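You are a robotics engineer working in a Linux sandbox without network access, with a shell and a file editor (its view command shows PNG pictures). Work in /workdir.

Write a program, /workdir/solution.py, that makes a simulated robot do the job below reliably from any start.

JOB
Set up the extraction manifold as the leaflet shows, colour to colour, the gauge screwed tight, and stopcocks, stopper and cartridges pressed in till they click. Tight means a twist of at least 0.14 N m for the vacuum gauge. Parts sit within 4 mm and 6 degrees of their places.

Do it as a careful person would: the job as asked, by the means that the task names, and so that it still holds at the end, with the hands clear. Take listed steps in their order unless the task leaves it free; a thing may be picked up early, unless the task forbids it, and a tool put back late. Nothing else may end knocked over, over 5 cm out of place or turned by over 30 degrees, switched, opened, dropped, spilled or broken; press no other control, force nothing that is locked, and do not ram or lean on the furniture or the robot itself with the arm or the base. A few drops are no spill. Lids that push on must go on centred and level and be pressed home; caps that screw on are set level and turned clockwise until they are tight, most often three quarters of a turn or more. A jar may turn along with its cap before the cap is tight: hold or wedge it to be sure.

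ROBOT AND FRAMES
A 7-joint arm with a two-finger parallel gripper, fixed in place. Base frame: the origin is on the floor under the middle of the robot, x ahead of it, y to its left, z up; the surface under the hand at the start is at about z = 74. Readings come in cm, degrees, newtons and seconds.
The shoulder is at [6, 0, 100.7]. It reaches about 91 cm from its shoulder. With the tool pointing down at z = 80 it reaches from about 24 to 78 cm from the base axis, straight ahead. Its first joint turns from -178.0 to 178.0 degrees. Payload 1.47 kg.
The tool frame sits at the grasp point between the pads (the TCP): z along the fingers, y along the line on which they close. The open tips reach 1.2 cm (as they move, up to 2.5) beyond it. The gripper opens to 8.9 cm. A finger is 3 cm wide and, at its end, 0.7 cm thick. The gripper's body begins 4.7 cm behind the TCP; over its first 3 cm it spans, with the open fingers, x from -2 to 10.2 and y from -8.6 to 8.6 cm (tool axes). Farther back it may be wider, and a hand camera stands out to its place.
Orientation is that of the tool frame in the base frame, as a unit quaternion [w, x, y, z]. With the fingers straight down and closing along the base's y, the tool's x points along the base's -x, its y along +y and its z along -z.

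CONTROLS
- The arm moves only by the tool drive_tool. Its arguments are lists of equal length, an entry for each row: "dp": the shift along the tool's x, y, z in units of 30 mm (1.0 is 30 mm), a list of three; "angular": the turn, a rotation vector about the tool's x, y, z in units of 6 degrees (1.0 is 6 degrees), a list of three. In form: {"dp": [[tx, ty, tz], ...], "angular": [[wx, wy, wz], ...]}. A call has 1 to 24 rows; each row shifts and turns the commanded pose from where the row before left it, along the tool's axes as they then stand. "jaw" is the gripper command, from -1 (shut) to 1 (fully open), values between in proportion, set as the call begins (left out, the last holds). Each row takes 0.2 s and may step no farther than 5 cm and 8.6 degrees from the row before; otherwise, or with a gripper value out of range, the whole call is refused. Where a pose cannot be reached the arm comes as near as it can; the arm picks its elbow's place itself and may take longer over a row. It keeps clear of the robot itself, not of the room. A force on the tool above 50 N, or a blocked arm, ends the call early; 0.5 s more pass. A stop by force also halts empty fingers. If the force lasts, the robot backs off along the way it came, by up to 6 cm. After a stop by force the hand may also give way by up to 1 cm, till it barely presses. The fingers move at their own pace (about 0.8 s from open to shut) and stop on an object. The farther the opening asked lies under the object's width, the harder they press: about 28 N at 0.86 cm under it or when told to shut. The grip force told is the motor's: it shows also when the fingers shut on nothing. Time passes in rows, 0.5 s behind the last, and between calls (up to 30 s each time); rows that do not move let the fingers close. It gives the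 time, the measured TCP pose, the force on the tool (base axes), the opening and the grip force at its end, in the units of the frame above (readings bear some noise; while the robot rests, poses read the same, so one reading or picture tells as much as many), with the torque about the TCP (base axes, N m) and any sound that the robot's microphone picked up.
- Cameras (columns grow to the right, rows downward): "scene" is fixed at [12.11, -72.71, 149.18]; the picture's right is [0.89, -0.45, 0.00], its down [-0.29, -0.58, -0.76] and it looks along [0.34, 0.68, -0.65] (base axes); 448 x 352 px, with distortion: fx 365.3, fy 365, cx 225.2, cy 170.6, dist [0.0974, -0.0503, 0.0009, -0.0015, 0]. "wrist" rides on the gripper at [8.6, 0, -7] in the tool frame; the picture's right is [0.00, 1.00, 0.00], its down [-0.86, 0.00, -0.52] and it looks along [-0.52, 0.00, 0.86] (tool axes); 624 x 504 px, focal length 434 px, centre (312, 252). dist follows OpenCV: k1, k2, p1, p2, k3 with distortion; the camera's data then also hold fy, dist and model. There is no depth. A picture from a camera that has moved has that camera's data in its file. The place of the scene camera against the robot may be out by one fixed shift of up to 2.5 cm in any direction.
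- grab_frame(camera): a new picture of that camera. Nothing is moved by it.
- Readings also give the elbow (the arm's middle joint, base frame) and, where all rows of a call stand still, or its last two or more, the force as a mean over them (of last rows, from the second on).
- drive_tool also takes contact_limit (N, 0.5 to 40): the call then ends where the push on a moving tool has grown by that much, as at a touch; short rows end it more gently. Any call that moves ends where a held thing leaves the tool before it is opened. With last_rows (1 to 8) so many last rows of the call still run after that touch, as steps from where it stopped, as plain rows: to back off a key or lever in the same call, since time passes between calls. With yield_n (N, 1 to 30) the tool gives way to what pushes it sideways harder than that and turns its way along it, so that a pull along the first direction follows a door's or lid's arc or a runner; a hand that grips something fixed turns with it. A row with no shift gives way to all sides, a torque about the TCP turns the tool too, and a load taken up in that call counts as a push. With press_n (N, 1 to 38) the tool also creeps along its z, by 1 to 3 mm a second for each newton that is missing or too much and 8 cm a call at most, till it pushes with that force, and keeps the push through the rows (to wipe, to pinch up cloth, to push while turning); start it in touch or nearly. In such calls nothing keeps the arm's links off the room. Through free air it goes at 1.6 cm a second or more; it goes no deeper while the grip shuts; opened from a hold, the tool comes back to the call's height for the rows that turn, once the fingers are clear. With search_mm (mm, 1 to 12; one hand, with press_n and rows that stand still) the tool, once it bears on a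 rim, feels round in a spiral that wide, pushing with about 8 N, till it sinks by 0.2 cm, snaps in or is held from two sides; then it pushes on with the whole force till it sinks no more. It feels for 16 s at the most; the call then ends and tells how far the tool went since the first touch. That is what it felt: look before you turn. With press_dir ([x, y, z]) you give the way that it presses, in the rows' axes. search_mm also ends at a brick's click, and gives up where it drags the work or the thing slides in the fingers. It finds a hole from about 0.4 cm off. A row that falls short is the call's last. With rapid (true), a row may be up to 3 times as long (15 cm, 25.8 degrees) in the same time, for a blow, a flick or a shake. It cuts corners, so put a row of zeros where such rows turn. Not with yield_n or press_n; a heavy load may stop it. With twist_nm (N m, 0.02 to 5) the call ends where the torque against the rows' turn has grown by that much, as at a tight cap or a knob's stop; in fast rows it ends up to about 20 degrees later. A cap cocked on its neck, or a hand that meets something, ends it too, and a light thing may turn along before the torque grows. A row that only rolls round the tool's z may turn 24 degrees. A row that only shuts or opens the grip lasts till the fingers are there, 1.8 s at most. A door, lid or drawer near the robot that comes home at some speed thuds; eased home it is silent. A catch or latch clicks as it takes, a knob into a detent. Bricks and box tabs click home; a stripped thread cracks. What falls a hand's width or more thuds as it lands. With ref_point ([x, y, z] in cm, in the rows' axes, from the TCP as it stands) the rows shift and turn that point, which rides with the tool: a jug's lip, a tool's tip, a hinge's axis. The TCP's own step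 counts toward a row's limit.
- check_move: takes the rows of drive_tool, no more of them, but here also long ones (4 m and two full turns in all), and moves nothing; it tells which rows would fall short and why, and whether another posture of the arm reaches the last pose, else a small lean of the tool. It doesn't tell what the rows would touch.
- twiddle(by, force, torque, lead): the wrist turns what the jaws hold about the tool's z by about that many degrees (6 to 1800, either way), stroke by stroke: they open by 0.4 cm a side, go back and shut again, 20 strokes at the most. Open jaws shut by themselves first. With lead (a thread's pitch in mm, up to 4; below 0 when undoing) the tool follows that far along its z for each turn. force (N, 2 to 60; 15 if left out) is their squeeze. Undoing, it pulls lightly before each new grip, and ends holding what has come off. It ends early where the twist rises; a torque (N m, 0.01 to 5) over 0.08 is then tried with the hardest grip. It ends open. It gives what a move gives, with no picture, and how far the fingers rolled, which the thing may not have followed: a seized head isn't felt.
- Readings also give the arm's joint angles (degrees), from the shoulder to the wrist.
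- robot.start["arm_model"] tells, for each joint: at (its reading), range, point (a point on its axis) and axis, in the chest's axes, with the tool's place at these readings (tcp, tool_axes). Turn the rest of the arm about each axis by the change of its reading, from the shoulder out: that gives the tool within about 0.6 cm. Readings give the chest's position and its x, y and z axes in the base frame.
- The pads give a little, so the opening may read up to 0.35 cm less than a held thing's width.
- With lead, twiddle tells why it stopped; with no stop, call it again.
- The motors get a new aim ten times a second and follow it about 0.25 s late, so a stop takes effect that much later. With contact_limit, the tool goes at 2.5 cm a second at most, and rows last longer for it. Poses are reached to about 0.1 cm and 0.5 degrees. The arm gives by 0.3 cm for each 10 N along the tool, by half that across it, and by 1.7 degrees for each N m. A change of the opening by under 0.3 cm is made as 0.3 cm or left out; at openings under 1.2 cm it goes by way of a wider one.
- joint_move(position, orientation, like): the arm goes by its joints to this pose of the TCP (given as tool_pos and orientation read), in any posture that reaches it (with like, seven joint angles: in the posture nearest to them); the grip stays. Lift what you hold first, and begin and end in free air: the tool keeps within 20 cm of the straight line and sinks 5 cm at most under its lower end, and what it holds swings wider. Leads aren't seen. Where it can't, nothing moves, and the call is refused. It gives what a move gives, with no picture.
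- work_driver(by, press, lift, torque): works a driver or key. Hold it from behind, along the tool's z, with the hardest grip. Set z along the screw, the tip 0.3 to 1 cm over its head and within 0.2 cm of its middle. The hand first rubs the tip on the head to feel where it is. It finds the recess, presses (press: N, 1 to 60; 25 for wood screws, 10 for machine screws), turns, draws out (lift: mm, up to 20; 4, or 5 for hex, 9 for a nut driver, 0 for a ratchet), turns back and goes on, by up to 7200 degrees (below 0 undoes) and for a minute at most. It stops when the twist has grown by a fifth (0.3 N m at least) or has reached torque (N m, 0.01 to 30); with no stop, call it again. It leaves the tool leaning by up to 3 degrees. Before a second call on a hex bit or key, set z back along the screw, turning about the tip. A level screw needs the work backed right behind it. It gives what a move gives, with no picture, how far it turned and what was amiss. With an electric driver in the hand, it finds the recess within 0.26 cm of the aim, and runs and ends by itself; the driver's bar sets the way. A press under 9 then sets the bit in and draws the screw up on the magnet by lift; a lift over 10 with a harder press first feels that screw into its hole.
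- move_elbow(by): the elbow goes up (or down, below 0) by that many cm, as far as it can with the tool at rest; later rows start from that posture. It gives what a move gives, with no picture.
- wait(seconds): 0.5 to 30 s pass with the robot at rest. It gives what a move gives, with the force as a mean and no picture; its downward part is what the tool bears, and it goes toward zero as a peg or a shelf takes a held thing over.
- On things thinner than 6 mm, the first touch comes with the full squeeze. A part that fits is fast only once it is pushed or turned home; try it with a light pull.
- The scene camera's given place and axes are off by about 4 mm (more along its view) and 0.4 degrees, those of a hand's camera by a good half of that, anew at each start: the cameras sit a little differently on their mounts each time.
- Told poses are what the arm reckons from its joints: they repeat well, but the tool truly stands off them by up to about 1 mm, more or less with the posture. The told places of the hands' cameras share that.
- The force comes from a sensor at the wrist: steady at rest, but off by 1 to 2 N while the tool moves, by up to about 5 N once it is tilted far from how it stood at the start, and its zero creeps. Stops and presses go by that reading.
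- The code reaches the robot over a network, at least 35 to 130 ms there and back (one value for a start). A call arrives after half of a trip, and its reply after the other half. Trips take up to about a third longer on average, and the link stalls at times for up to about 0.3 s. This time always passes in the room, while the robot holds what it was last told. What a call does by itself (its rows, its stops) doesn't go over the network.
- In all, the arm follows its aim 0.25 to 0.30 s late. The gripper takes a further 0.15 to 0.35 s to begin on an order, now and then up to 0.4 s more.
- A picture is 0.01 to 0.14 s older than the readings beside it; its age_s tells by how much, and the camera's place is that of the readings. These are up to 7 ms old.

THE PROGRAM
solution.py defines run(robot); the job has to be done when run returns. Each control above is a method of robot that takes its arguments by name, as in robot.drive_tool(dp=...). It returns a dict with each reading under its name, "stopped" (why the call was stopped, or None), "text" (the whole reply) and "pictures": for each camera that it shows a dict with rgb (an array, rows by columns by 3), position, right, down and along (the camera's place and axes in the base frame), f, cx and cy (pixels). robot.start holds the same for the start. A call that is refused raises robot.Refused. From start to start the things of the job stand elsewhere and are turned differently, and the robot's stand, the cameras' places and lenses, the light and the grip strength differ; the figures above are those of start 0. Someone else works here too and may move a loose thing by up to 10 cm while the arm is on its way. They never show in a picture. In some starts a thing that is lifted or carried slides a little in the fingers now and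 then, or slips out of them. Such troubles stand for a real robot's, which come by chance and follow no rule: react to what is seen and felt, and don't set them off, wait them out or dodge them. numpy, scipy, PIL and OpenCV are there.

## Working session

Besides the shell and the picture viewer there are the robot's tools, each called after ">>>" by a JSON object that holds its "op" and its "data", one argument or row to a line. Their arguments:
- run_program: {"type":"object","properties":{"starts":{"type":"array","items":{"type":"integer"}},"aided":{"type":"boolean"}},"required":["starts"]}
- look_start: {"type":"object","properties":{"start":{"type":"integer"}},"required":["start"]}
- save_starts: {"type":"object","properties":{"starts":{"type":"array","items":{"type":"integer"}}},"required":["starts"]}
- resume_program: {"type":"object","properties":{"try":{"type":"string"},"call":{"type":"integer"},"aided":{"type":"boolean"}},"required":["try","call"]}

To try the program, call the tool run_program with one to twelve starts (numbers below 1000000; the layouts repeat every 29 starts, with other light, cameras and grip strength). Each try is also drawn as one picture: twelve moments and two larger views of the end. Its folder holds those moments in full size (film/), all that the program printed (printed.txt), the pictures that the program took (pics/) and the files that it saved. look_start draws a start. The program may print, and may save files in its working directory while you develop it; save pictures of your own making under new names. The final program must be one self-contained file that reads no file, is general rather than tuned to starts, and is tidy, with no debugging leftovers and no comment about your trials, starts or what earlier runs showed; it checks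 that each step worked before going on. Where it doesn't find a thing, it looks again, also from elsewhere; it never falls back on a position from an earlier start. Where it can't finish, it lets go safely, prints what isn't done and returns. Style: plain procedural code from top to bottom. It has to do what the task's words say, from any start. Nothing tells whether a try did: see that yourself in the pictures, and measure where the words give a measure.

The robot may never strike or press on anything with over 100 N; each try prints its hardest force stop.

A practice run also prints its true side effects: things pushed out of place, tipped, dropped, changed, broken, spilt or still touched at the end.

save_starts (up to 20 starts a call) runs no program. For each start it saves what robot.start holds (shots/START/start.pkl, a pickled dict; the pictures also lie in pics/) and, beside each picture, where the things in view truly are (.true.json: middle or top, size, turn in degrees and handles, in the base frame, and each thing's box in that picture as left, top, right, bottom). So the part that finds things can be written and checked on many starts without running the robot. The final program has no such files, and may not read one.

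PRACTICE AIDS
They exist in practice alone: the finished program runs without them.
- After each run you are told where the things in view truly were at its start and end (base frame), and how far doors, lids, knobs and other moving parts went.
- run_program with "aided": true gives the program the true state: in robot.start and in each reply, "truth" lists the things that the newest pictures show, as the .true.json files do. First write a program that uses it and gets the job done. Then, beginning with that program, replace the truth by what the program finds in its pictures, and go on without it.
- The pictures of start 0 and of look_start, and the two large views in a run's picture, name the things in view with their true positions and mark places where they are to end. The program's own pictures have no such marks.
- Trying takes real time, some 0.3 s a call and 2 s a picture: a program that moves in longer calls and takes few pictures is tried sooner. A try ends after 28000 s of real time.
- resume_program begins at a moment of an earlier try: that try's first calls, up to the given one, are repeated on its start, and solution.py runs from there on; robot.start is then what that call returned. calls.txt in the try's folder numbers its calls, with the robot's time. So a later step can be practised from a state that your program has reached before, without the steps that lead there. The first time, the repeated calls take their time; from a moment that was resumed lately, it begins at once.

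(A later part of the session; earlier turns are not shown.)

```bash
cd /workdir; cat src/c_vision.py
```

```text
# ---------------------------------------------------------------- pictures

def told_camera(picture):
    return frame(np.array([picture["right"], picture["down"], picture["along"]]).T, picture["position"])


def fingertip(gap):
    """How far the fingers reach beyond the grasp point at this opening."""
    return np.interp(gap, [2.4, 4.0, 6.0, 7.5, 8.9], [2.5, 2.42, 2.15, 1.8, 1.2])


def make_view(picture):
    """A wrist picture with its white balanced, where it was taken, and what the hand hides in it."""
    rgb = picture["rgb"].astype(np.float32)
    lens = np.array([[picture["f"], 0, picture["cx"] - 0.5], [0, picture["f"], picture["cy"] - 0.5], [0, 0, 1]])
    if picture.get("dist") is not None:
        rgb = cv2.undistort(rgb, lens, np.array(picture["dist"], float))
    sample = rgb[::6, ::6].reshape(-1, 3)
    plain = sample[(np.ptp(sample, axis=1) < 0.3 * sample.max(1)) & (sample.min(1) > 40) & (sample.max(1) < 245)]
    if len(plain) > 100:
        rgb /= np.median(plain / plain.mean(1, keepdims=True), axis=0).astype(np.float32)
    tool, rotation = tool_pose(), told_camera(picture)[:3, :3]
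    lever = rotation @ STATE["mount"][:3, :3].T @ STATE["mount"][:3, 3]
    view = dict(rgb=rgb, lens=lens, tool=tool, told=frame(rotation, tool[:3, 3] + lever))
    gap = STATE["reading"]["finger_gap"]
    inner, tip = gap / 2 - 0.2, fingertip(gap)
    hulls = [apply(tool, corners((-1.8, 1.8, side * inner, side * (inner + thick), tip - 5.5, end)))
             for side in (-1, 1) for thick, end in ((1.2, tip + 0.3), (1.9, tip - 0.6), (4.0, tip - 3.0))]
    if STATE["held"]:
        hulls += [apply(tool @ STATE["grip"], corners(box)) for box in BOXES[kind_of(STATE["held"])]]
    view["fingers"] = stack([(tool, (-1.6, 1.6, side * (gap / 2 + 0.1), side * (gap / 2 + 1.3), tip - 6, tip))
                             for side in (-1, 1)])
    view["hidden"] = np.uint8(np.any([shadow(view, points) for points in hulls], axis=0))
    return view


def camera_of(view):
    return view["told"] @ STATE["correction"]


def project(view, points):
    seen = apply(inverse(camera_of(view)), points) @ view["lens"].T
    return (seen[..., :2] / np.maximum(seen[..., 2:], 0.5)).astype(np.float32)


def shadow(view, points):
    """The pixels that the hull of these points covers."""
    hull = cv2.convexHull(np.int32(8 * project(view, points)))
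    return cv2.fillConvexPoly(np.zeros(view["rgb"].shape[:2], np.uint8), hull, 1, shift=3) > 0


def at_height(view, pixel, z):
    """The point at this height that a pixel shows, or None."""
    camera = camera_of(view)
    ray = unit(camera[:3, :3] @ np.linalg.solve(view["lens"], [*pixel, 1.0]))
    return camera[:3, 3] + ray * (z - camera[2, 3]) / ray[2] if ray[2] < -0.4 else None


def layers_of(view):
    """Maps of each colour, brightness, plain ground, dark and white spots; blank where the hand is."""
    if "layers" not in view:
        rgb = cv2.GaussianBlur(view["rgb"], (0, 0), 0.6)
        hue, saturation, _ = cv2.split(cv2.cvtColor(rgb, cv2.COLOR_RGB2HSV))
        vivid = np.clip((saturation - 0.22) / 0.12, 0, 1) * np.clip((np.ptp(rgb, axis=2) - 8) / 6, 0, 1)
        layers = {colour: vivid * np.clip((26 - np.abs(wrap(hue - angle))) / 8, 0, 1)
                  for colour, angle in HUES.items()}
        light = np.log(rgb.mean(2) + 4)
        scale = view["lens"][0, 0] / max(camera_of(view)[2, 3] - TABLE - 2, 12)
        small, large = (np.ones((int(size * scale) | 1,) * 2, np.uint8) for size in (2.4, 5.0))
        coarse = cv2.medianBlur(np.uint8(45 * light[::4, ::4]), int(2 * scale) | 1)
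        usual = cv2.resize(coarse, light.shape[::-1]).astype(np.float32) / 45
        layers.update(light=light, vivid=vivid, pale=np.clip((light - usual - 0.15) / 0.15, -1, 1 - 2 * vivid),
                      plain=np.clip((0.4 - np.abs(light - usual)) / 0.15, 0, 1) * (1 - vivid),
                      dark=cv2.morphologyEx(light, cv2.MORPH_BLACKHAT, small) / 0.9,
                      white=cv2.morphologyEx(light, cv2.MORPH_TOPHAT, large) / 0.8 * (1 - vivid))
        view["layers"] = {key: np.where(view["hidden"], np.nan, layer).astype(np.float32)
                          for key, layer in layers.items()}
    return view["layers"]


def read(view, layer, points):
    pixels = project(view, points)
    return cv2.remap(layers_of(view)[layer], pixels[..., 0], pixels[..., 1], cv2.INTER_LINEAR, borderValue=np.nan)


# ---------------------------------------------------------------- finding things

def blobs(view, layer, smallest, largest, z):
    """The middles of a layer's blobs that, at this height, have an area in this range."""
    camera, found = camera_of(view), []
    for threshold in (0.5, 0.85):
        _, _, stats, centres = cv2.connectedComponentsWithStats(np.uint8(layers_of(view)[layer] > threshold))
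        for area, centre in zip(stats[1:, 4], centres[1:]):
            point = at_height(view, centre, z) if area > 5 else None
            if point is not None and all(np.linalg.norm(point - other) > 0.3 for other in found):
                depth = (point - camera[:3, 3]) @ camera[:3, 2]
                if smallest < area * (depth / view["lens"][0, 0]) ** 2 < largest:
                    found.append(point)
    return found


def match(views, tests, anchor, floor, guesses):
    """How well the views show a template on this floor, 0 to 1, for each guess (x, y, heading) of its anchor."""
    least, total = np.ones(len(guesses)), np.zeros(len(guesses))
    for layer, points, *rest in tests:
        alive = least > 0.15
        if not alive.any():
            break
        spin, origin = np.exp(1j * np.radians(guesses[alive, 2:])), guesses[alive, :1] + 1j * guesses[alive, 1:2]

        def values(points):
            flat = origin + spin * (points[:, 0] - anchor[0] + 1j * (points[:, 1] - anchor[1]))
            world = np.stack([flat.real, flat.imag, np.broadcast_to(floor + points[:, 2], flat.shape)], -1)
            return np.hstack([read(view, layer, world) for view in views])

        passed = values(points)
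        if layer == "light":
            passed = np.clip(1 + (passed - values(rest[0]) - np.log(rest[1])) / abs(0.5 * np.log(rest[1])), 0, 1)
        elif rest:
            passed = 1 - passed
        share = np.nansum(passed, 1) / np.maximum(np.isfinite(passed).sum(1), 0.9 * len(points))
        least[alive] = np.minimum(least[alive], share)
        total[alive] += share
    return 0.75 * least + 0.25 * total / len(tests)


def best_match(views, tests, anchor, point, leeway, headings):
    """The template's best score and frame with its anchor near this point."""
    steps, floor = np.linspace(-1, 1, 5), point[2] - anchor[2]
    guesses = spots(point[0] + leeway * steps, point[1] + leeway * steps, headings)
    spread = np.array([leeway / 2, leeway / 2, headings[1] - headings[0]])
    for _ in range(3):
        scores = match(views, tests, anchor, floor, guesses)
        best = guesses[scores.argmax()]
        if scores.max() < 0.25:
            break
        near = (scores > scores.max() - 0.02) & (np.abs(guesses - best) <= 2 * spread).all(1)
        best = guesses[near].mean(0)
        guesses, spread = best + spots(steps, steps, steps) * spread, spread / 2
    return scores.max(), level((best[0], best[1], floor), best[2]) @ shift((-anchor[0], -anchor[1], 0))


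def find(views, name, near=None, floor=TABLE, least=0.55):
    """The likeliest poses of a thing in the views, best first. What is known as another thing is left out."""
    others, found = opaque(name, *riders_of(name), *bases_of(name)), []
    for (layer, smallest, largest, anchor, leeway), tests, own in templates(name):
        points = np.vstack([test[1] for test in tests])
        step = np.clip(25 / np.linalg.norm((points - anchor)[:, :2], axis=1).max(), 2, 10)
        for view in views:
            for point in blobs(view, layer, smallest, largest, floor + anchor[2]):
                if near is not None and np.linalg.norm((point - near)[:2]) > MOVED + np.hypot(*anchor[:2]):
                    continue
                eye = camera_of(view)[:3, 3]
                if not in_sight(others, eye, [point + 1.3 * unit(point - eye) * (name == "gauge")]).all():
                    continue
                score, pose = best_match([view], tests, anchor, point, leeway, np.arange(0, 360, step))
                if score < least:
                    continue
                scores, point = [score], apply(pose, anchor)
                for other in views:
                    if (other is not view and np.isfinite(read(other, "light", apply(pose, points)[None])).all()
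                            and in_sight(others, camera_of(other)[:3, 3], [point]).all()):
                        scores.append(best_match([other], tests, anchor, point, 0.3,
                                                 heading(pose[:3, 0]) + step * np.arange(-1, 2))[0])
                if np.mean(scores) > least:
                    found.append(((sum(scores) + 0.5) / (len(scores) + 1) + 0.2 * score, pose @ own))
    STATE["found"] = found  #DBG
    poses = []
    for _, pose in sorted(found, key=lambda one: -one[0]):
        if all(apart(pose, better) > 1.5 for better in poses):
            poses.append(pose)
    return poses[:3]


def find_leaflet(views):
    """The leaflet stands behind the tank; its lower edge is a long white line on the table."""
    along = np.linspace(-20, 20, 15)
    tests = [("light", spots(along, 0.5, 0.9), spots(along, -1.2, 0), 1.3),
             ("light", spots([-20, -19, 19, 20], 0.6, 1.0), spots([-22.5, -23.5, 22.5, 23.5], 0, 0), 1.3)]
    tank = THINGS["tank"]
    tries = [best_match(views, tests, (0, 0, 0), apply(tank, (x, y, 0)), 2.0,
                        heading(tank[:3, 0]) + np.arange(-24, 25, 3))
             for x in range(-15, 16, 5) for y in range(10, 41, 5)]
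    score, pose = max(tries, key=lambda one: one[0])
    return [pose] if score > 0.55 else []


# ---------------------------------------------------------------- measuring things

def outline(form, sizes, eye):
    """Points on a form's edges as seen from the eye, the way the edge runs there, and the way out."""
    spokes = circle(0, 0, 1, 24)
    around = np.cross(Z, spokes)
    if form == "ring":
        shown = slice(None, None, 1 if sizes[0] > 0.6 else 2) if unit(eye)[2] > 0.25 else slice(0)
        return sizes[0] * spokes[shown], around[shown], spokes[shown]
    if form == "plate":
        length, width = sizes
        long = spots(np.arange(1 - length, length - 0.9, 0.5), [-width, width], 0)
        short = spots([-length, length], np.arange(1 - width, width - 0.9, 0.5), 0)
        outward = np.r_[np.sign(long * Y), np.sign(short * X)]
        return np.r_[long, short], np.cross(Z, outward), outward
    low, high, radius = sizes
    graze = radius / max(np.hypot(*eye[:2]), radius)
    facing = spokes @ way(heading(eye)) - graze
    sides = np.array([way(heading(eye) + side * np.degrees(np.arccos(graze))) for side in (-1, 1)])
    heights = np.linspace(low + 0.08 + 0.2 * (form == "pin"), high - 0.08, max(3, int((high - low) / 0.25)))
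    pieces = [(radius * sides + Z * z, np.array([Z, Z]), sides) for z in heights]
    ends = {"sides": [], "pin": [(low, -1, 0.12)]}.get(form, [(low, -1, radius), (high, 1, radius)])
    for z, up, rim in ends:
        shown = facing < -0.2 if form != "sleeve" and (eye[2] - z) * up > 0 else facing > 0.2
        shown &= (rim > 0.3) | (np.abs(facing) > 0.7) & (np.arange(24) % (1 if form == "pin" else 2) == 0)
        pieces.append((rim * spokes[shown] + Z * z, around[shown], up * Z + spokes[shown] * (form != "sleeve")))
    return [np.concatenate(column) for column in zip(*pieces)]


def behind_body(points, eye, low, radius):
    """Which points a part's own round body hides from the eye, all in the part's frame."""
    rays = points[:, None] + unit(eye - points)[:, None] * np.arange(0.1, 3, 0.15)[:, None]
    return ((np.hypot(rays[..., 0], rays[..., 1]) < radius - 0.04) & (rays[..., 2] > low) & (rays[..., 2] < 0)).any(1)


def trace(view, name, shape, pose, reach):
    """Look across each edge: its points, their normals in the picture, how far off and how sharp it is."""
    eye, pieces = camera_of(view)[:3, 3], []
    for form, place, sizes, weights in shape:
        here = pose @ place
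        points, runs, outward = outline(form, sizes, apply(inverse(here), eye))
        pieces.append([apply(here, points + 0.05 * step) for step in (0, runs, outward)]
                      + [np.tile(weights, (len(points), 1)), np.full(len(points), 5.0 if form == "plate" else 1.0)])
    points, ahead, outside, weights, stretch = [np.concatenate(column) for column in zip(*pieces)]
    if len(points) == 0:
        return points, np.zeros((0, 2)), np.zeros(0), np.zeros(0)
    pixels = project(view, points)
    runs = unit(project(view, ahead) - pixels)
    normals = runs[:, ::-1] * [1, -1]
    normals *= np.sign(np.sum(normals * (project(view, outside) - pixels), 1, keepdims=True))
    steps = np.arange(-reach - 3, reach + 3.1, 0.5)
    across = pixels[:, None] + steps[:, None] * normals[:, None]
    profile = 0
    for along in np.linspace(-1, 1, 5):
        grid = (across + (along * stretch[:, None] * runs)[:, None]).astype(np.float32)
        profile += cv2.remap(view["rgb"], grid[..., 0], grid[..., 1], cv2.INTER_LINEAR,
                             borderMode=cv2.BORDER_REPLICATE) / 5
    fall = -2 * gaussian_filter1d(np.einsum("nsc,nc->ns", profile, weights), 1.6, order=1)
    rows = np.arange(len(points))
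    peak = 5 + (fall / (1 + (steps / (1.5 * reach)) ** 2))[:, 5:-5].argmax(1)
    before, top, after = fall[rows, peak - 1], fall[rows, peak], fall[rows, peak + 1]
    offset = steps[peak] + np.clip(0.25 * (before - after) / np.minimum(before - 2 * top + after, -1e-6), -1, 1)
    sharp = np.clip((top * np.sqrt(stretch) - 1.2) / 3, 0, 1) * (np.abs(steps[peak]) <= reach)
    grid = across[:, [len(steps) // 2 - 4, len(steps) // 2 + 4]].astype(np.float32)
    shown = ~cv2.remap(view["hidden"] * np.uint8(name != STATE["held"]), grid[..., 0], grid[..., 1],
                       cv2.INTER_NEAREST, borderValue=1).any(1)
    shown &= in_sight(view["fingers"] if name == STATE["held"] else opaque(name, *["brass"] * (name == "tank")),
                      eye, points)
    if kind_of(name) in PARTS:
        radius, body, _ = PARTS[kind_of(name)]
        shown &= ~behind_body(apply(inverse(pose), points), apply(inverse(pose), eye), -body, radius)
    return points[shown], normals[shown], offset[shown], sharp[shown]


def fit(views, name, prior, axes, spread, reaches=(8, 5, 3, 2, 2), calibrate=False):
    """Move a thing till its edges lie on those in the views; gives its pose and the share that then fits.

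    spread tells how far off the prior may be: along the three axes, then in turns about them.
    To calibrate, the camera's correction is fitted as well.
    """
    spread = np.r_[spread[:3], np.radians(spread[3:]), [0.4] * 3, np.radians([0.4] * 3)]
    shape = edges(name)
    count, change, pose, share = 12 if calibrate else 6, np.zeros(12), prior, 0.0
    for reach in reaches:
        slopes, offsets, sharps = [], [], []
        for view in views:
            points, normals, offset, sharp = trace(view, name, shape, pose, reach)
            camera = camera_of(view)
            seen = apply(inverse(camera), points)
            pull = np.c_[normals, -np.sum(normals * seen[:, :2], 1) / seen[:, 2]] * view["lens"][0, 0] / seen[:, 2:]
            world = pull @ camera[:3, :3].T
            slopes.append(np.c_[world @ axes, np.cross(points - pose[:3, 3], world) @ axes,
                                -pull, -np.cross(seen, pull)][:, :count])
            offsets.append(offset)
            sharps.append(sharp)
        slope, offset, sharp = np.vstack(slopes), np.concatenate(offsets), np.concatenate(sharps)
        if len(offset) < 10:
            return prior, 0.0
        stiffness, step = np.diag(spread[:count] ** -2.0), np.zeros(count)
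        for tolerance in np.geomspace(reach, max(0.6, reach / 4), 6):
            weight = sharp / (1 + ((offset - slope @ step) / tolerance) ** 2) ** 2
            step = np.linalg.solve(slope.T * weight @ slope + stiffness,
                                   slope.T * weight @ offset - stiffness @ change[:count])
        share = np.mean(sharp * (np.abs(offset - slope @ step) < 1.0))
        change[:count] += step
        pose = frame(cv2.Rodrigues(axes @ change[3:6])[0] @ prior[:3, :3], prior[:3, 3] + axes @ change[:3])
        if calibrate:
            STATE["correction"] = frame(cv2.Rodrigues(change[9:])[0], change[6:9])
    return pose, share


def handle_score(view, name, pose):
    """How much white a stopcock's knob, hub and handle cover in the view, less what else they cover."""
    def rod(place, low, high, radius):
        return shadow(view, apply(pose @ place, np.r_[circle(0, low, radius, 16), circle(0, high, radius, 16)]))

    layers, across = layers_of(view), shift(-1.95 * Z) @ turn(Y, 90)
    body, knob = rod(np.eye(4), -3.0, 0, 0.6), rod(across, -0.8, -0.5, 0.34)
    handle = rod(across, 0.5, 0.95, 0.34) | rod(shift(1.08 * X), -2.55, -0.9, 0.15)
    front, back = (handle, knob) if apply(inverse(pose), camera_of(view)[:3, 3])[0] > 0 else (knob, handle)
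    return np.nansum(1 - 2 * layers["vivid"][front & body]) + np.nansum(layers["pale"][(front | back) & ~body])


def handle_side(views, name, pose):
    """A stopcock's pose, spun about its axis so that its handle is where the views show it."""
    return max((pose @ turn(Z, spin) for spin in range(0, 360, 10)),
               key=lambda guess: sum(handle_score(view, name, guess) for view in views))


def refit(views, name, pose):
    """Fit a thing from this pose and from others round it, in the ways that it is free to move."""
    kind, held = kind_of(name), name == STATE["held"]
    axes, spread, priors = np.eye(3), (0.5, 0.5, 0.08, 0.3, 0.3, 15 if kind in PARTS else 3), [pose]
    if held and kind in PARTS:
        aside = unit(np.cross(views[0]["tool"][:3, 1], pose[:3, 2]))
        axes, spread = np.array([aside, np.cross(pose[:3, 2], aside), pose[:3, 2]]).T, (0.06, 0.05, 0.4, 1, 1.5, 15)
        priors += [pose @ shift(Z * slid) for slid in (-0.3, 0.3, -0.6)]
    elif held:
        axes, spread = views[0]["tool"][:3, :3], (0.5, 0.2, 0.5, 2, 8, 2)
        priors += [shift(-Z * slid) @ pose for slid in (0.4, 0.8)]
    elif kind in PARTS and lying(pose):
        axes, spread = turn(Z, heading(pose[:3, 2]))[:3, :3], (0.5, 0.5, 0.08, 15, 1.5, 10)
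        priors += [pose @ shift(Z * along) for along in (-0.4, 0.4)]
        priors += [turned(pose, (0, 0, -PARTS[kind][1] / 2), angle) for angle in (-14, 14)]
    elif kind == "tank":
        priors += [turned(pose, GAUGE_PORT, side * angle) for angle in range(2, 32, 2) for side in (-1, 1)]
    fitted, share = pose, 0.0
    for prior in priors:
        fitted, share = max((fitted, share), fit(views, name, prior, axes, spread), key=lambda one: one[1])
        if share > 0.75:
            break
    if kind == "stopcock" and not held and name not in DONE:
        fitted, share = fit(views, name, handle_side(views, name, fitted), axes, spread, (4, 3, 2, 2))
    note(f"measure {name} {share:.2f} d{((fitted - pose)[:3, 3] @ axes).round(2)} r{(pose[:3, :3] @ turn_between(pose, fitted) @ axes).round(1)} at {fitted[:3, 3].round(2)}")  #DBG
    return fitted, share


def measure(views, name, guesses=(), least=0.45):
    """Make a thing's pose exact from its edges; tells whether enough of them were found."""
    fitted, share = max((refit(views, name, pose) for pose in guesses or [THINGS[name]]), key=lambda one: one[1])
    if share > least:
        move_to(name, fitted)
        if name == STATE["held"]:
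            STATE["grip"] = inverse(views[0]["tool"]) @ fitted
    return share > least


# ---------------------------------------------------------------- clearance

def stack(boxes):
    """Boxes, each with its pose, as arrays of rotations, middles and half sizes."""
    boxes = [(pose, np.reshape(box, (3, 2))) for pose, box in boxes]
    return (np.reshape([pose[:3, :3] for pose, _ in boxes], (-1, 3, 3)),
            np.reshape([apply(pose, box.mean(1)) for pose, box in boxes], (-1, 1, 3)),
            np.reshape([np.ptp(box, axis=1) / 2 for _, box in boxes], (-1, 1, 3)))


def distances(boxes, points):
    """Each point's distance from the nearest box, below zero inside it."""
    rotations, middles, halves = boxes
    beyond = np.abs((points - middles) @ rotations) - halves
    return (np.linalg.norm(np.maximum(beyond, 0), axis=2) + np.minimum(beyond.max(2), 0)).min(0, initial=99)


def in_sight(boxes, eye, points):
    """Which points no box hides from the eye."""
    rotations, middles, halves = boxes
    start, rays = (eye - middles) @ rotations, (np.asarray(points) - eye) @ rotations + 1e-9
    faces = np.array([(-halves - start) / rays, (halves - start) / rays])
    entry, leave = faces.min(0).max(2), faces.max(0).min(2)
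    return ~((entry < leave) & (entry < 0.997) & (leave > 0)).any(0)


def hand_points(gap):
    """Points all over the hand in the tool frame, each with the room that it needs."""
    tip, half = fingertip(gap), gap / 2
    fingers = np.vstack([spots(np.linspace(-1.6, 1.6, 5), [half, half + 0.7], tip - np.array([0, 0.8, 1.8, 3])),
                         spots([-0.8, 0, 0.8], half + 1.3, tip - np.array([0.9, 1.8, 3]))])
    knuckle = 5.0 + 0.36 * gap
    body = np.vstack([spots([-1.4, 1.4], [half + 0.4, half + 2.0], tip - 4.2),
                      spots([-1.4, 1.4], (half + 2.0 + knuckle) / 2, tip - 5.8),
                      spots([-1.6, 1.6], knuckle, [-5.2, -7.5]),
                      spots([-2.0, 0.6, 3.2], [1.2, 3.0, 4.8], [-5.2, -7.6, -10, -12.5, -15]),
                      spots(-5.1, 1.2, [-8.8, -11.6]), spots([5.5, 8.2, 10.5], 1.0, [-6.9, -9.5])])
    points = np.r_[fingers, body]
    room = np.r_[np.full(len(fingers), 0.15), np.full(len(body), 1.0)]
    return np.r_[points, points * (1, -1, 1)], np.r_[room, room]


def arm_points(joints):
    """Balls that cover the wrist and the forearm: their middles and radii."""
    tool, points, axes = forward(joints)
    forearm = unit(points[3] - points[5])
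    balls = [(apply(tool, (0, 0, z)), 5.0) for z in (-17, -21, -25, -28)]
    balls += [(points[5] + forearm * back + axes[5] * side, 5.2) for back in (0, 6, 12) for side in (-4.5, 0, 4.5)]
    balls += [(points[5] + forearm * back, 7.5) for back in (18, 24, 30)]
    return [np.array(column) for column in zip(*balls)]


def load_points(name):
    """Points all over a thing's boxes, in its own frame."""
    return np.vstack([spots(*[np.linspace(low, high, 2 + int((high - low) / 2.5))
                              for low, high in np.reshape(box, (3, 2))]) for box in BOXES[kind_of(name)]])


def surroundings(*leave_out):
    return stack([(pose, box) for name, pose in THINGS.items() if name not in (*leave_out, STATE["held"])
                  for box in BOXES[kind_of(name)]])


def opaque(*leave_out):
    return surroundings("tank", "table's end", *leave_out)


def room_for(boxes, points, needs=0.0, low=False):
    """The room left round these points. For work low down, the table counts only where they meet it."""
    over_table = np.min(points[:, 2] - TABLE + 0.2 - needs)
    return min(np.min(distances(boxes, points) - needs), over_table * (20 if low else 1))


def clearance(boxes, pose, gap, load=None, joints=None, low=False):
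    """The room left round hand, arm and load with the tool at this pose; -9 if it cannot go there."""
    points, needs = hand_points(gap)
    room = room_for(boxes, apply(pose, points), needs, low)
    if load is not None:
        room = min(room, room_for(boxes, apply(pose, load)))
    if joints is None and room > -1:
        joints = posture(pose)
    return -9.0 if joints is None else min(room, room_for(boxes, *arm_points(joints)))
```

```bash
cd /workdir; cat src/d_motion.py src/e_looking.py
```

```text
# ---------------------------------------------------------------- moving

OPEN = 3.0    # with this much room all round, the arm may swing by its joints
WIDE = 8.88   # the jaws' full opening
STILL = [[0.0, 0.0, 0.0]]


def note(text):  #DBG
    STATE.setdefault("log", []).append(f"{STATE.get('calls', 0)} t{STATE['reading']['t']:.0f} {text}")  #DBG
    if "robot" in STATE: open("log.txt", "a").write(STATE["log"][-1] + "\n")  #DBG
  #DBG
  #DBG
def order(control, **arguments):
    """Give the robot an order, listen for a click, and notice if the load has slipped out."""
    reply = STATE["reading"] = getattr(STATE["robot"], control)(**arguments)
    STATE["calls"] = STATE.get("calls", 0) + 1  #DBG
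    if reply.get("stopped") or reply.get("heard"): note(f"{control}: {str(reply.get('stopped'))[:60]} heard {reply.get('heard')} F{reply['ft_force']} at {reply['tool_pos']}")  #DBG
    STATE["clicked"] |= "snap" in str(reply.get("heard"))
    name = STATE["held"]
    if name:
        THINGS[name] = tool_pose() @ STATE["grip"]
        if reply["finger_gap"] < 0.4 * STATE["width"]:
            STATE["held"] = None
            THINGS[name] = level((*middle(name)[:2], TABLE + 1), 0)
            raise RuntimeError(f"the {name} slipped out of the fingers")
    return reply


def set_jaws(gap):
    if abs(gap - STATE["reading"]["finger_gap"]) > 0.25:
        order("drive_tool", dp=STILL, angular=STILL, jaw=float(np.clip(2 * gap / WIDE - 1, -1, 1)))


def follow(poses, **options):
    """Drive the tool through these poses, one for each row; tells whether it got to the end."""
    for first in range(0, len(poses), 24):
        chain = [tool_pose()] + poses[first:first + 24]
        steps = [inverse(a) @ b for a, b in zip(chain, chain[1:])]
        if order("drive_tool", dp=[(step[:3, 3] / 3).tolist() for step in steps],
                 angular=[(turn_between(np.eye(4), step) / 6).tolist() for step in steps], **options)["stopped"]:
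            return False
    return True


def line(start, end, step):
    spin = turn_between(start, end)
    count = int(max(apart(start, end) / step, np.linalg.norm(spin) / 5)) + 1
    return [shift((end - start)[:3, 3] * share) @ start @ turn(spin, share)
            for share in np.arange(1, count + 1) / count]


def glide(goal, step=1.5, **options):
    return follow(line(tool_pose(), goal, step), **options)


def settle(goal, point=(0, 0, 2)):
    """Go to a pose nearby and correct it till this point of the tool is truly there."""
    for _ in range(3):
        if not glide(goal, 0.5, contact_limit=6):
            return False
        if np.linalg.norm(apply(tool_pose(), point) - apply(goal, point)) < 0.05:
            break
    return True


def room_at(boxes, pose, joints=None):
    """The room left round the hand as it is now, and round what it holds."""
    load = apply(STATE["grip"], load_points(STATE["held"])) if STATE["held"] else None
    return clearance(boxes, pose, STATE["reading"]["finger_gap"], load, joints)


def way_out(boxes, pose):
    """The nearest pose in the open to which a straight line leads from here, or the roomiest such."""
    first = room_at(boxes, pose)
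    inward, back = -way(bearing(pose[:3, 3])[0]), -pose[:3, 2]
    ends = [(min(first, OPEN), 0, pose)]
    for cost, direction in enumerate([Z, Z + back, back, Z + inward, Z + 3 * inward] * int(first < OPEN)):
        for length in range(1, 25):
            end = shift(unit(direction) * length) @ pose
            room = room_at(boxes, end)
            if room < min(first, 0.3) - 0.3 or room == -9 and length > 2:
                break
            ends.append((min(room, OPEN), -length - 2 * cost, end))
            if room >= OPEN:
                break
    return max(ends, key=lambda end: end[:2])[2]


def raised(pose, height):
    """The pose higher up, and as much nearer the robot as the arm needs; or None."""
    inward = -way(bearing(pose[:3, 3])[0])
    options = (shift(Z * height + inward * nearer) @ pose for nearer in (0, 3, 6, 10, 15, 20, -5))
    return next((option for option in options if posture(option) is not None), None)


def swing(start, end):
    """The postures on the way from one to the other, a few degrees apart."""
    return np.linspace(start, end, 2 + int(np.degrees(np.abs(end - start).max()) / 3))[1:]


def plan_swings(boxes, goal):
    """Postures that lead clear of everything from the present one to the goal, or None."""
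    here, start, end = tool_pose(), joint_angles(), posture(goal)
    needed = min(OPEN - 1, room_at(boxes, here, start) - 0.3, room_at(boxes, goal, end) - 0.3)
    hubs = [shift(ARM["points"][0] * (1, 1, 0) + way(angle) * 45 + Z * 112) @ hand(angle)
            for angle in (bearing(here[:3, 3])[0], bearing(goal[:3, 3])[0])]
    routes = [[]]
    for extra in (2, 6, 12, 20):
        top = max(here[2, 3], goal[2, 3]) + extra
        over = [raised(pose, top - pose[2, 3]) for pose in (here, goal)]
        routes += [over[:1], over[1:], over]
    for route in routes + [[over[0], *hubs, over[1]], hubs]:
        stops = [None if pose is None else posture(pose) for pose in route] + [end]
        if all(stop is not None for stop in stops) and all(
                room_at(boxes, forward(joints)[0], joints) > needed
                for a, b in zip([start] + stops, stops) for joints in swing(a, b)):
            return list(zip(route + [goal], stops))
    return None


def travel(goal):
    """Go out into the open, swing over, and come in to the goal along a straight line."""
    boxes = surroundings()
    if room_at(boxes, goal) < -0.5:
        raise RuntimeError("there is no room for the hand")
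    near = apart(tool_pose(), goal) < 16 and np.linalg.norm(turn_between(tool_pose(), goal)) < 20
    needed = min(1.0, room_at(boxes, tool_pose(), joint_angles()) - 0.2, room_at(boxes, goal) - 0.2)
    if not (near and all(room_at(boxes, pose) > needed for pose in line(tool_pose(), goal, 1.5))):
        out = way_out(boxes, tool_pose())
        if apart(out, tool_pose()) > 0.5 and not glide(out, contact_limit=12):
            raise RuntimeError("the hand met something on its way out")
        swings = plan_swings(boxes, way_out(boxes, goal))
        if swings is None:
            raise RuntimeError("there is no clear way for the arm")
        for pose, joints in swings:
            try:
                arrived = not order("joint_move", position=pose[:3, 3].tolist(), orientation=quaternion(pose),
                                    like=np.degrees(joints).tolist())["stopped"]
            except STATE["robot"].Refused as error:
                note(f"refused {str(error)[:150]}")  #DBG
                path = [forward(step)[0] for step in swing(joint_angles(), joints)[:-1]] + [pose]
                arrived = follow([part for a, b in zip([tool_pose()] + path, path) for part in line(a, b, 3)])
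            if not arrived:
                raise RuntimeError("the arm was stopped on its way")
    guard = {"contact_limit": 8} if room_at(boxes, goal) < OPEN else {}
    if apart(tool_pose(), goal) > 0.3 and not glide(goal, **guard):
        raise RuntimeError("the hand met something on its way in")


# ---------------------------------------------------------------- looking

SURVEYED = ["lid", "rack", "tank", "leaflet", "cartridge stand", "tube stand", "stopcock stand",
            *[f"{colour} {kind}" for kind in ("cartridge", "stopcock") for colour in HUES],
            "gauge", "gauge stand", "stopper"]


def look():
    order("wait", seconds=0.5)
    picture = STATE["robot"].grab_frame(camera="wrist")["pictures"]["wrist"]
    STATE["calls"] += 1  #DBG
    pickle.dump(dict(picture={k: v for k, v in picture.items() if k != "rgb"}, things=THINGS, on=ON, done=DONE, reading={k: v for k, v in STATE["reading"].items() if k not in ("pictures", "truth", "text")}, state={k: v for k, v in STATE.items() if k not in ("robot", "reading", "log", "found")}), open(f"v{STATE['calls']:04d}.pkl", "wb"))  #DBG
    return make_view(picture)


def viewpoint(point, distance, orientation, above):
    """The tool pose that shows a point this many degrees above the middle of the picture."""
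    camera = orientation @ STATE["mount"]
    sight = camera[:3, :3] @ [0, -np.sin(np.radians(above)), np.cos(np.radians(above))]
    return shift(point - distance * sight - camera[:3, 3]) @ orientation


def look_at(name, point, distance, tilts=(0, 15, -15, 30), turns=(0, 45, -45, 90, -90)):
    """A view of a point of this thing from above, as near to the first choices as there is room for."""
    boxes, blinds = surroundings(), surroundings(name, *riders_of(name), *bases_of(name))
    if STATE["held"]:
        poses = [viewpoint(point, distance + more, turn(Z, spin) @ frame(tool_pose()[:3, :3]), 24)
                 for more in (0, 5, 10, 15) for spin in (0, 30, -30, 60, -60, 90, -90, 135, -135, 180)]
    else:
        poses = [viewpoint(point, distance + more, hand(bearing(point)[0] + spin, 25 + tilt), 6)
                 for more in (0, 4, 8, 14) for tilt in tilts for spin in turns]
    for margin in (1.0, -9.0):
        for pose in poses:
            sight = np.linspace(point + 2 * Z, (pose @ STATE["mount"])[:3, 3], 30)
            if distances(blinds, sight).min() > margin and room_at(boxes, pose) > 1.5 and (
                    STATE["held"] or clearance(boxes, pose, WIDE) > 1.5):
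                travel(pose)
                if not STATE["held"]:
                    set_jaws(WIDE)
                return look()
    raise RuntimeError(f"there is no place from which to see the {name}")


def overview(angle, outer):
    """A view from high up over the table's outer or inner half at this bearing."""
    orientation = hand(angle, 45 if outer else 20)
    eye = ARM["points"][0] * (1, 1, 0) + way(angle) * (55 if outer else 50) + Z * (TABLE + 41)
    travel(shift(eye - apply(orientation, STATE["mount"][:3, 3])) @ orientation)
    if not STATE["held"]:
        set_jaws(WIDE)
    return look()


def survey(offset):
    """Views of the whole table; the tank, which stands in its middle, tells how far it goes each way."""
    views = [overview(angle + offset, outer) for outer, angle in
             ((0, 46), (0, 23), (0, 0), (1, 0), (1, 23), (1, 46))]
    tanks = [THINGS["tank"]] if "tank" in THINGS else find(views, "tank")
    facing = heading(tanks[0][:3, 1]) if tanks else 23.0
    left = [angle + offset for angle in (69, 92) if angle + offset < min(facing + 72, 97)]
    right = [angle + offset for angle in (-23, -46, -69) if angle + offset > facing - 66]
    stations = ([(1, angle) for angle in left] + [(0, angle) for angle in left[::-1] + right]
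                + [(1, angle) for angle in right[::-1] if angle > facing - 52])
    return views + [overview(angle, outer) for outer, angle in stations]


def sightings(views, name, anywhere=False, least=0.55):
    """Where the views may show a thing. One that is part of a stack is found by the stack's plainest member."""
    if name == "leaflet":
        return find_leaflet(views) if "tank" in THINGS else []
    if name not in THINGS:
        return find(views, name)
    root = ([name] + bases_of(name))[-1]
    mark = next((one for one in ("lid", "rack", "gauge") if root == "tank" and one in DONE), root)
    old, poses = THINGS[mark], []
    floor = TABLE if mark == root else old[2, 3] - PARTS["gauge"][2] * (mark == "gauge")
    for pose in find(views, mark, None if anywhere else middle(mark), floor, least):
        if mark in ("gauge", "gauge stand") and not lying(pose):
            pose = level(pose[:3, 3], heading(old[:3, 0]))
        elif mark in HOLES and pose[:3, 0] @ old[:3, 0] < 0:
            pose = pose @ turn(Z, 180)
        poses.append(pose @ inverse(old) @ THINGS[name])
    return poses


def notice(views, known):
    """Someone may have moved things: note those that the views show plainly in new places."""
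    for name in SURVEYED:
        if name in THINGS and name not in (known, "leaflet", "tank", STATE["held"], *ON):
            moved = [pose for pose in sightings(views, name, least=0.8)[:1] if apart(pose, THINGS[name]) > 1.5]
            if moved and measure(views, name, moved, 0.65):
                print(f"The {name} has been moved.")


def inspect(name):
    """Take a close look at a thing and measure it; tells whether it was there."""
    kind = kind_of(name)
    if kind in ("tank", "brass"):
        point, distance = ((3, 0, 11), 29) if kind == "tank" else (GAUGE_PORT, 20)
        views = [look_at(name, apply(THINGS[name], point), distance)]
    elif kind in PARTS and kind != "gauge" and name in ON:
        views = [look_at(name, THINGS[name][:3, 3] - 2 * Z, 20, (30, -25, 15, 40))]
    else:
        views = [look_at(name, middle(name), 22 if kind in PARTS else 28)]
    notice(views, name)
    return name in ON and measure(views, name) or measure(views, name, sightings(views, name) + [THINGS[name]])


def locate(name):
    """Make a thing's pose exact. Where it has gone, look farther and farther afield."""
    if inspect(name):
        return
    if name in ON and kind_of(name) in PARTS:
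        locate(ON[name])
        if inspect(name):
            return
        del ON[name]
        DONE.discard(name)
        THINGS[name] = level((*middle(name)[:2], TABLE + 1), 0)
    root = ([name] + bases_of(name))[-1]
    for offset in (None, 11, -5):
        note(f"searching {name} {offset}")  #DBG
        views = [look_at(name, middle(name), 38)] if offset is None else survey(offset)
        for pose in sightings(views, name, anywhere=offset is not None):
            move_to(root, pose @ inverse(THINGS[name]) @ THINGS[root])
            if inspect(name):
                return
    raise RuntimeError(f"the {name} is not to be found")


def take_stock():
    """Find everything on the table, and the free places between the things."""
    for offset in (0, 11, -5):
        views = survey(offset)
        for name in [name for name in SURVEYED if name not in THINGS]:
            for pose in sightings(views, name)[:1]:
                THINGS[name] = pose
                if name == "tank":
                    THINGS["brass"], ON["brass"] = pose, "tank"
        missing = [name for name in SURVEYED if name not in (*THINGS, "leaflet", "gauge stand", "cartridge stand")]
        if not missing:
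            break
    else:
        raise RuntimeError("not found: " + ", ".join(missing))
    if "gauge stand" in THINGS:
        THINGS["gauge stand"] = level(THINGS["gauge stand"][:3, 3], heading(THINGS["stopcock stand"][:3, 0]))
    points = np.vstack([apply(THINGS[name], corners(BOXES[kind_of(name)][0])) for name in THINGS])
    THINGS["table's end"] = THINGS["tank"] @ shift(X * (apply(inverse(THINGS["tank"]), points)[:, 0].max() + 12))
    hull = cv2.convexHull(np.float32(points[:, :2]))
    grid = spots(np.arange(-30, 80, 3.0), np.arange(-70, 80, 3.0), TABLE)
    STATE["spots"] = np.array([spot for spot in grid if 34 < bearing(spot)[1] < 66
                               and cv2.pointPolygonTest(hull, spot[:2].tolist(), True) > 4])


def calibrate():
    """Work out how the camera truly sits on the hand, from several views of one row of holes."""
    name = "stopcock stand"
    for _ in range(3):
        STATE["correction"] = np.eye(4)
        locate(name)
        views = [look_at(name, middle(name), 22, (tilt, tilt / 2, 0), (spin, 0.7 * spin, 0.4 * spin))
                 for spin, tilt in ((0, -25), (70, -15), (110, 15), (0, 25), (-70, -15), (-110, 15))]
        pose, share = fit(views, name, level(THINGS[name][:3, 3] * (1, 1, 0) + Z * TABLE, heading(THINGS[name][:3, 0])),
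                          np.eye(3), (1, 1, 0.1, 0.3, 0.3, 3), (16, 12, 8, 5, 3, 2, 2), calibrate=True)
        note(f"calibrate {share:.2f} {pose[:3, 3].round(2)} {STATE['correction'][:3, 3].round(2)}")  #DBG
        if share > 0.75:
            move_to(name, pose)
            return
    raise RuntimeError("the camera could not be calibrated")


def read_tubes():
    """Tell from the coloured bands which tube stands in which hole."""
    stand, places = "tube stand", HOLES["tube stand"][0]
    for tilts in ((30, 40, 20), (-25, -15), (20, 10)):
        locate(stand)
        point = THINGS[stand][:3, 3] + 8 * Z
        across = wrap(2 * (heading(THINGS[stand][:3, 1]) - bearing(point)[0])) / 2
        view = look_at(stand, point, 26, tilts, (across, across / 2, 0))
        bands = apply(THINGS[stand], spots(places, 0, (7.8, 8.4, 9.0)))
        bands += 0.8 * unit((camera_of(view)[:3, 3] - bands) * (1, 1, 0))
        shown = {colour: np.nan_to_num(read(view, colour, bands.reshape(5, 3, 3))).mean(1) for colour in HUES}
        colours = max(itertools.permutations(HUES), key=lambda row: sum(shown[row[i]][i] for i in range(5)))
        note(f"tubes {colours} {[round(float(shown[c][i]), 2) for i, c in enumerate(colours)]}")  #DBG
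        if all(shown[colour][i] > 0.5 for i, colour in enumerate(colours)):
            for colour, x in zip(colours, places):
                THINGS[f"{colour} tube"], ON[f"{colour} tube"] = THINGS[stand] @ shift((x, 0, 10.5)), stand
            return
    raise RuntimeError("the tubes' colours could not be read")
```

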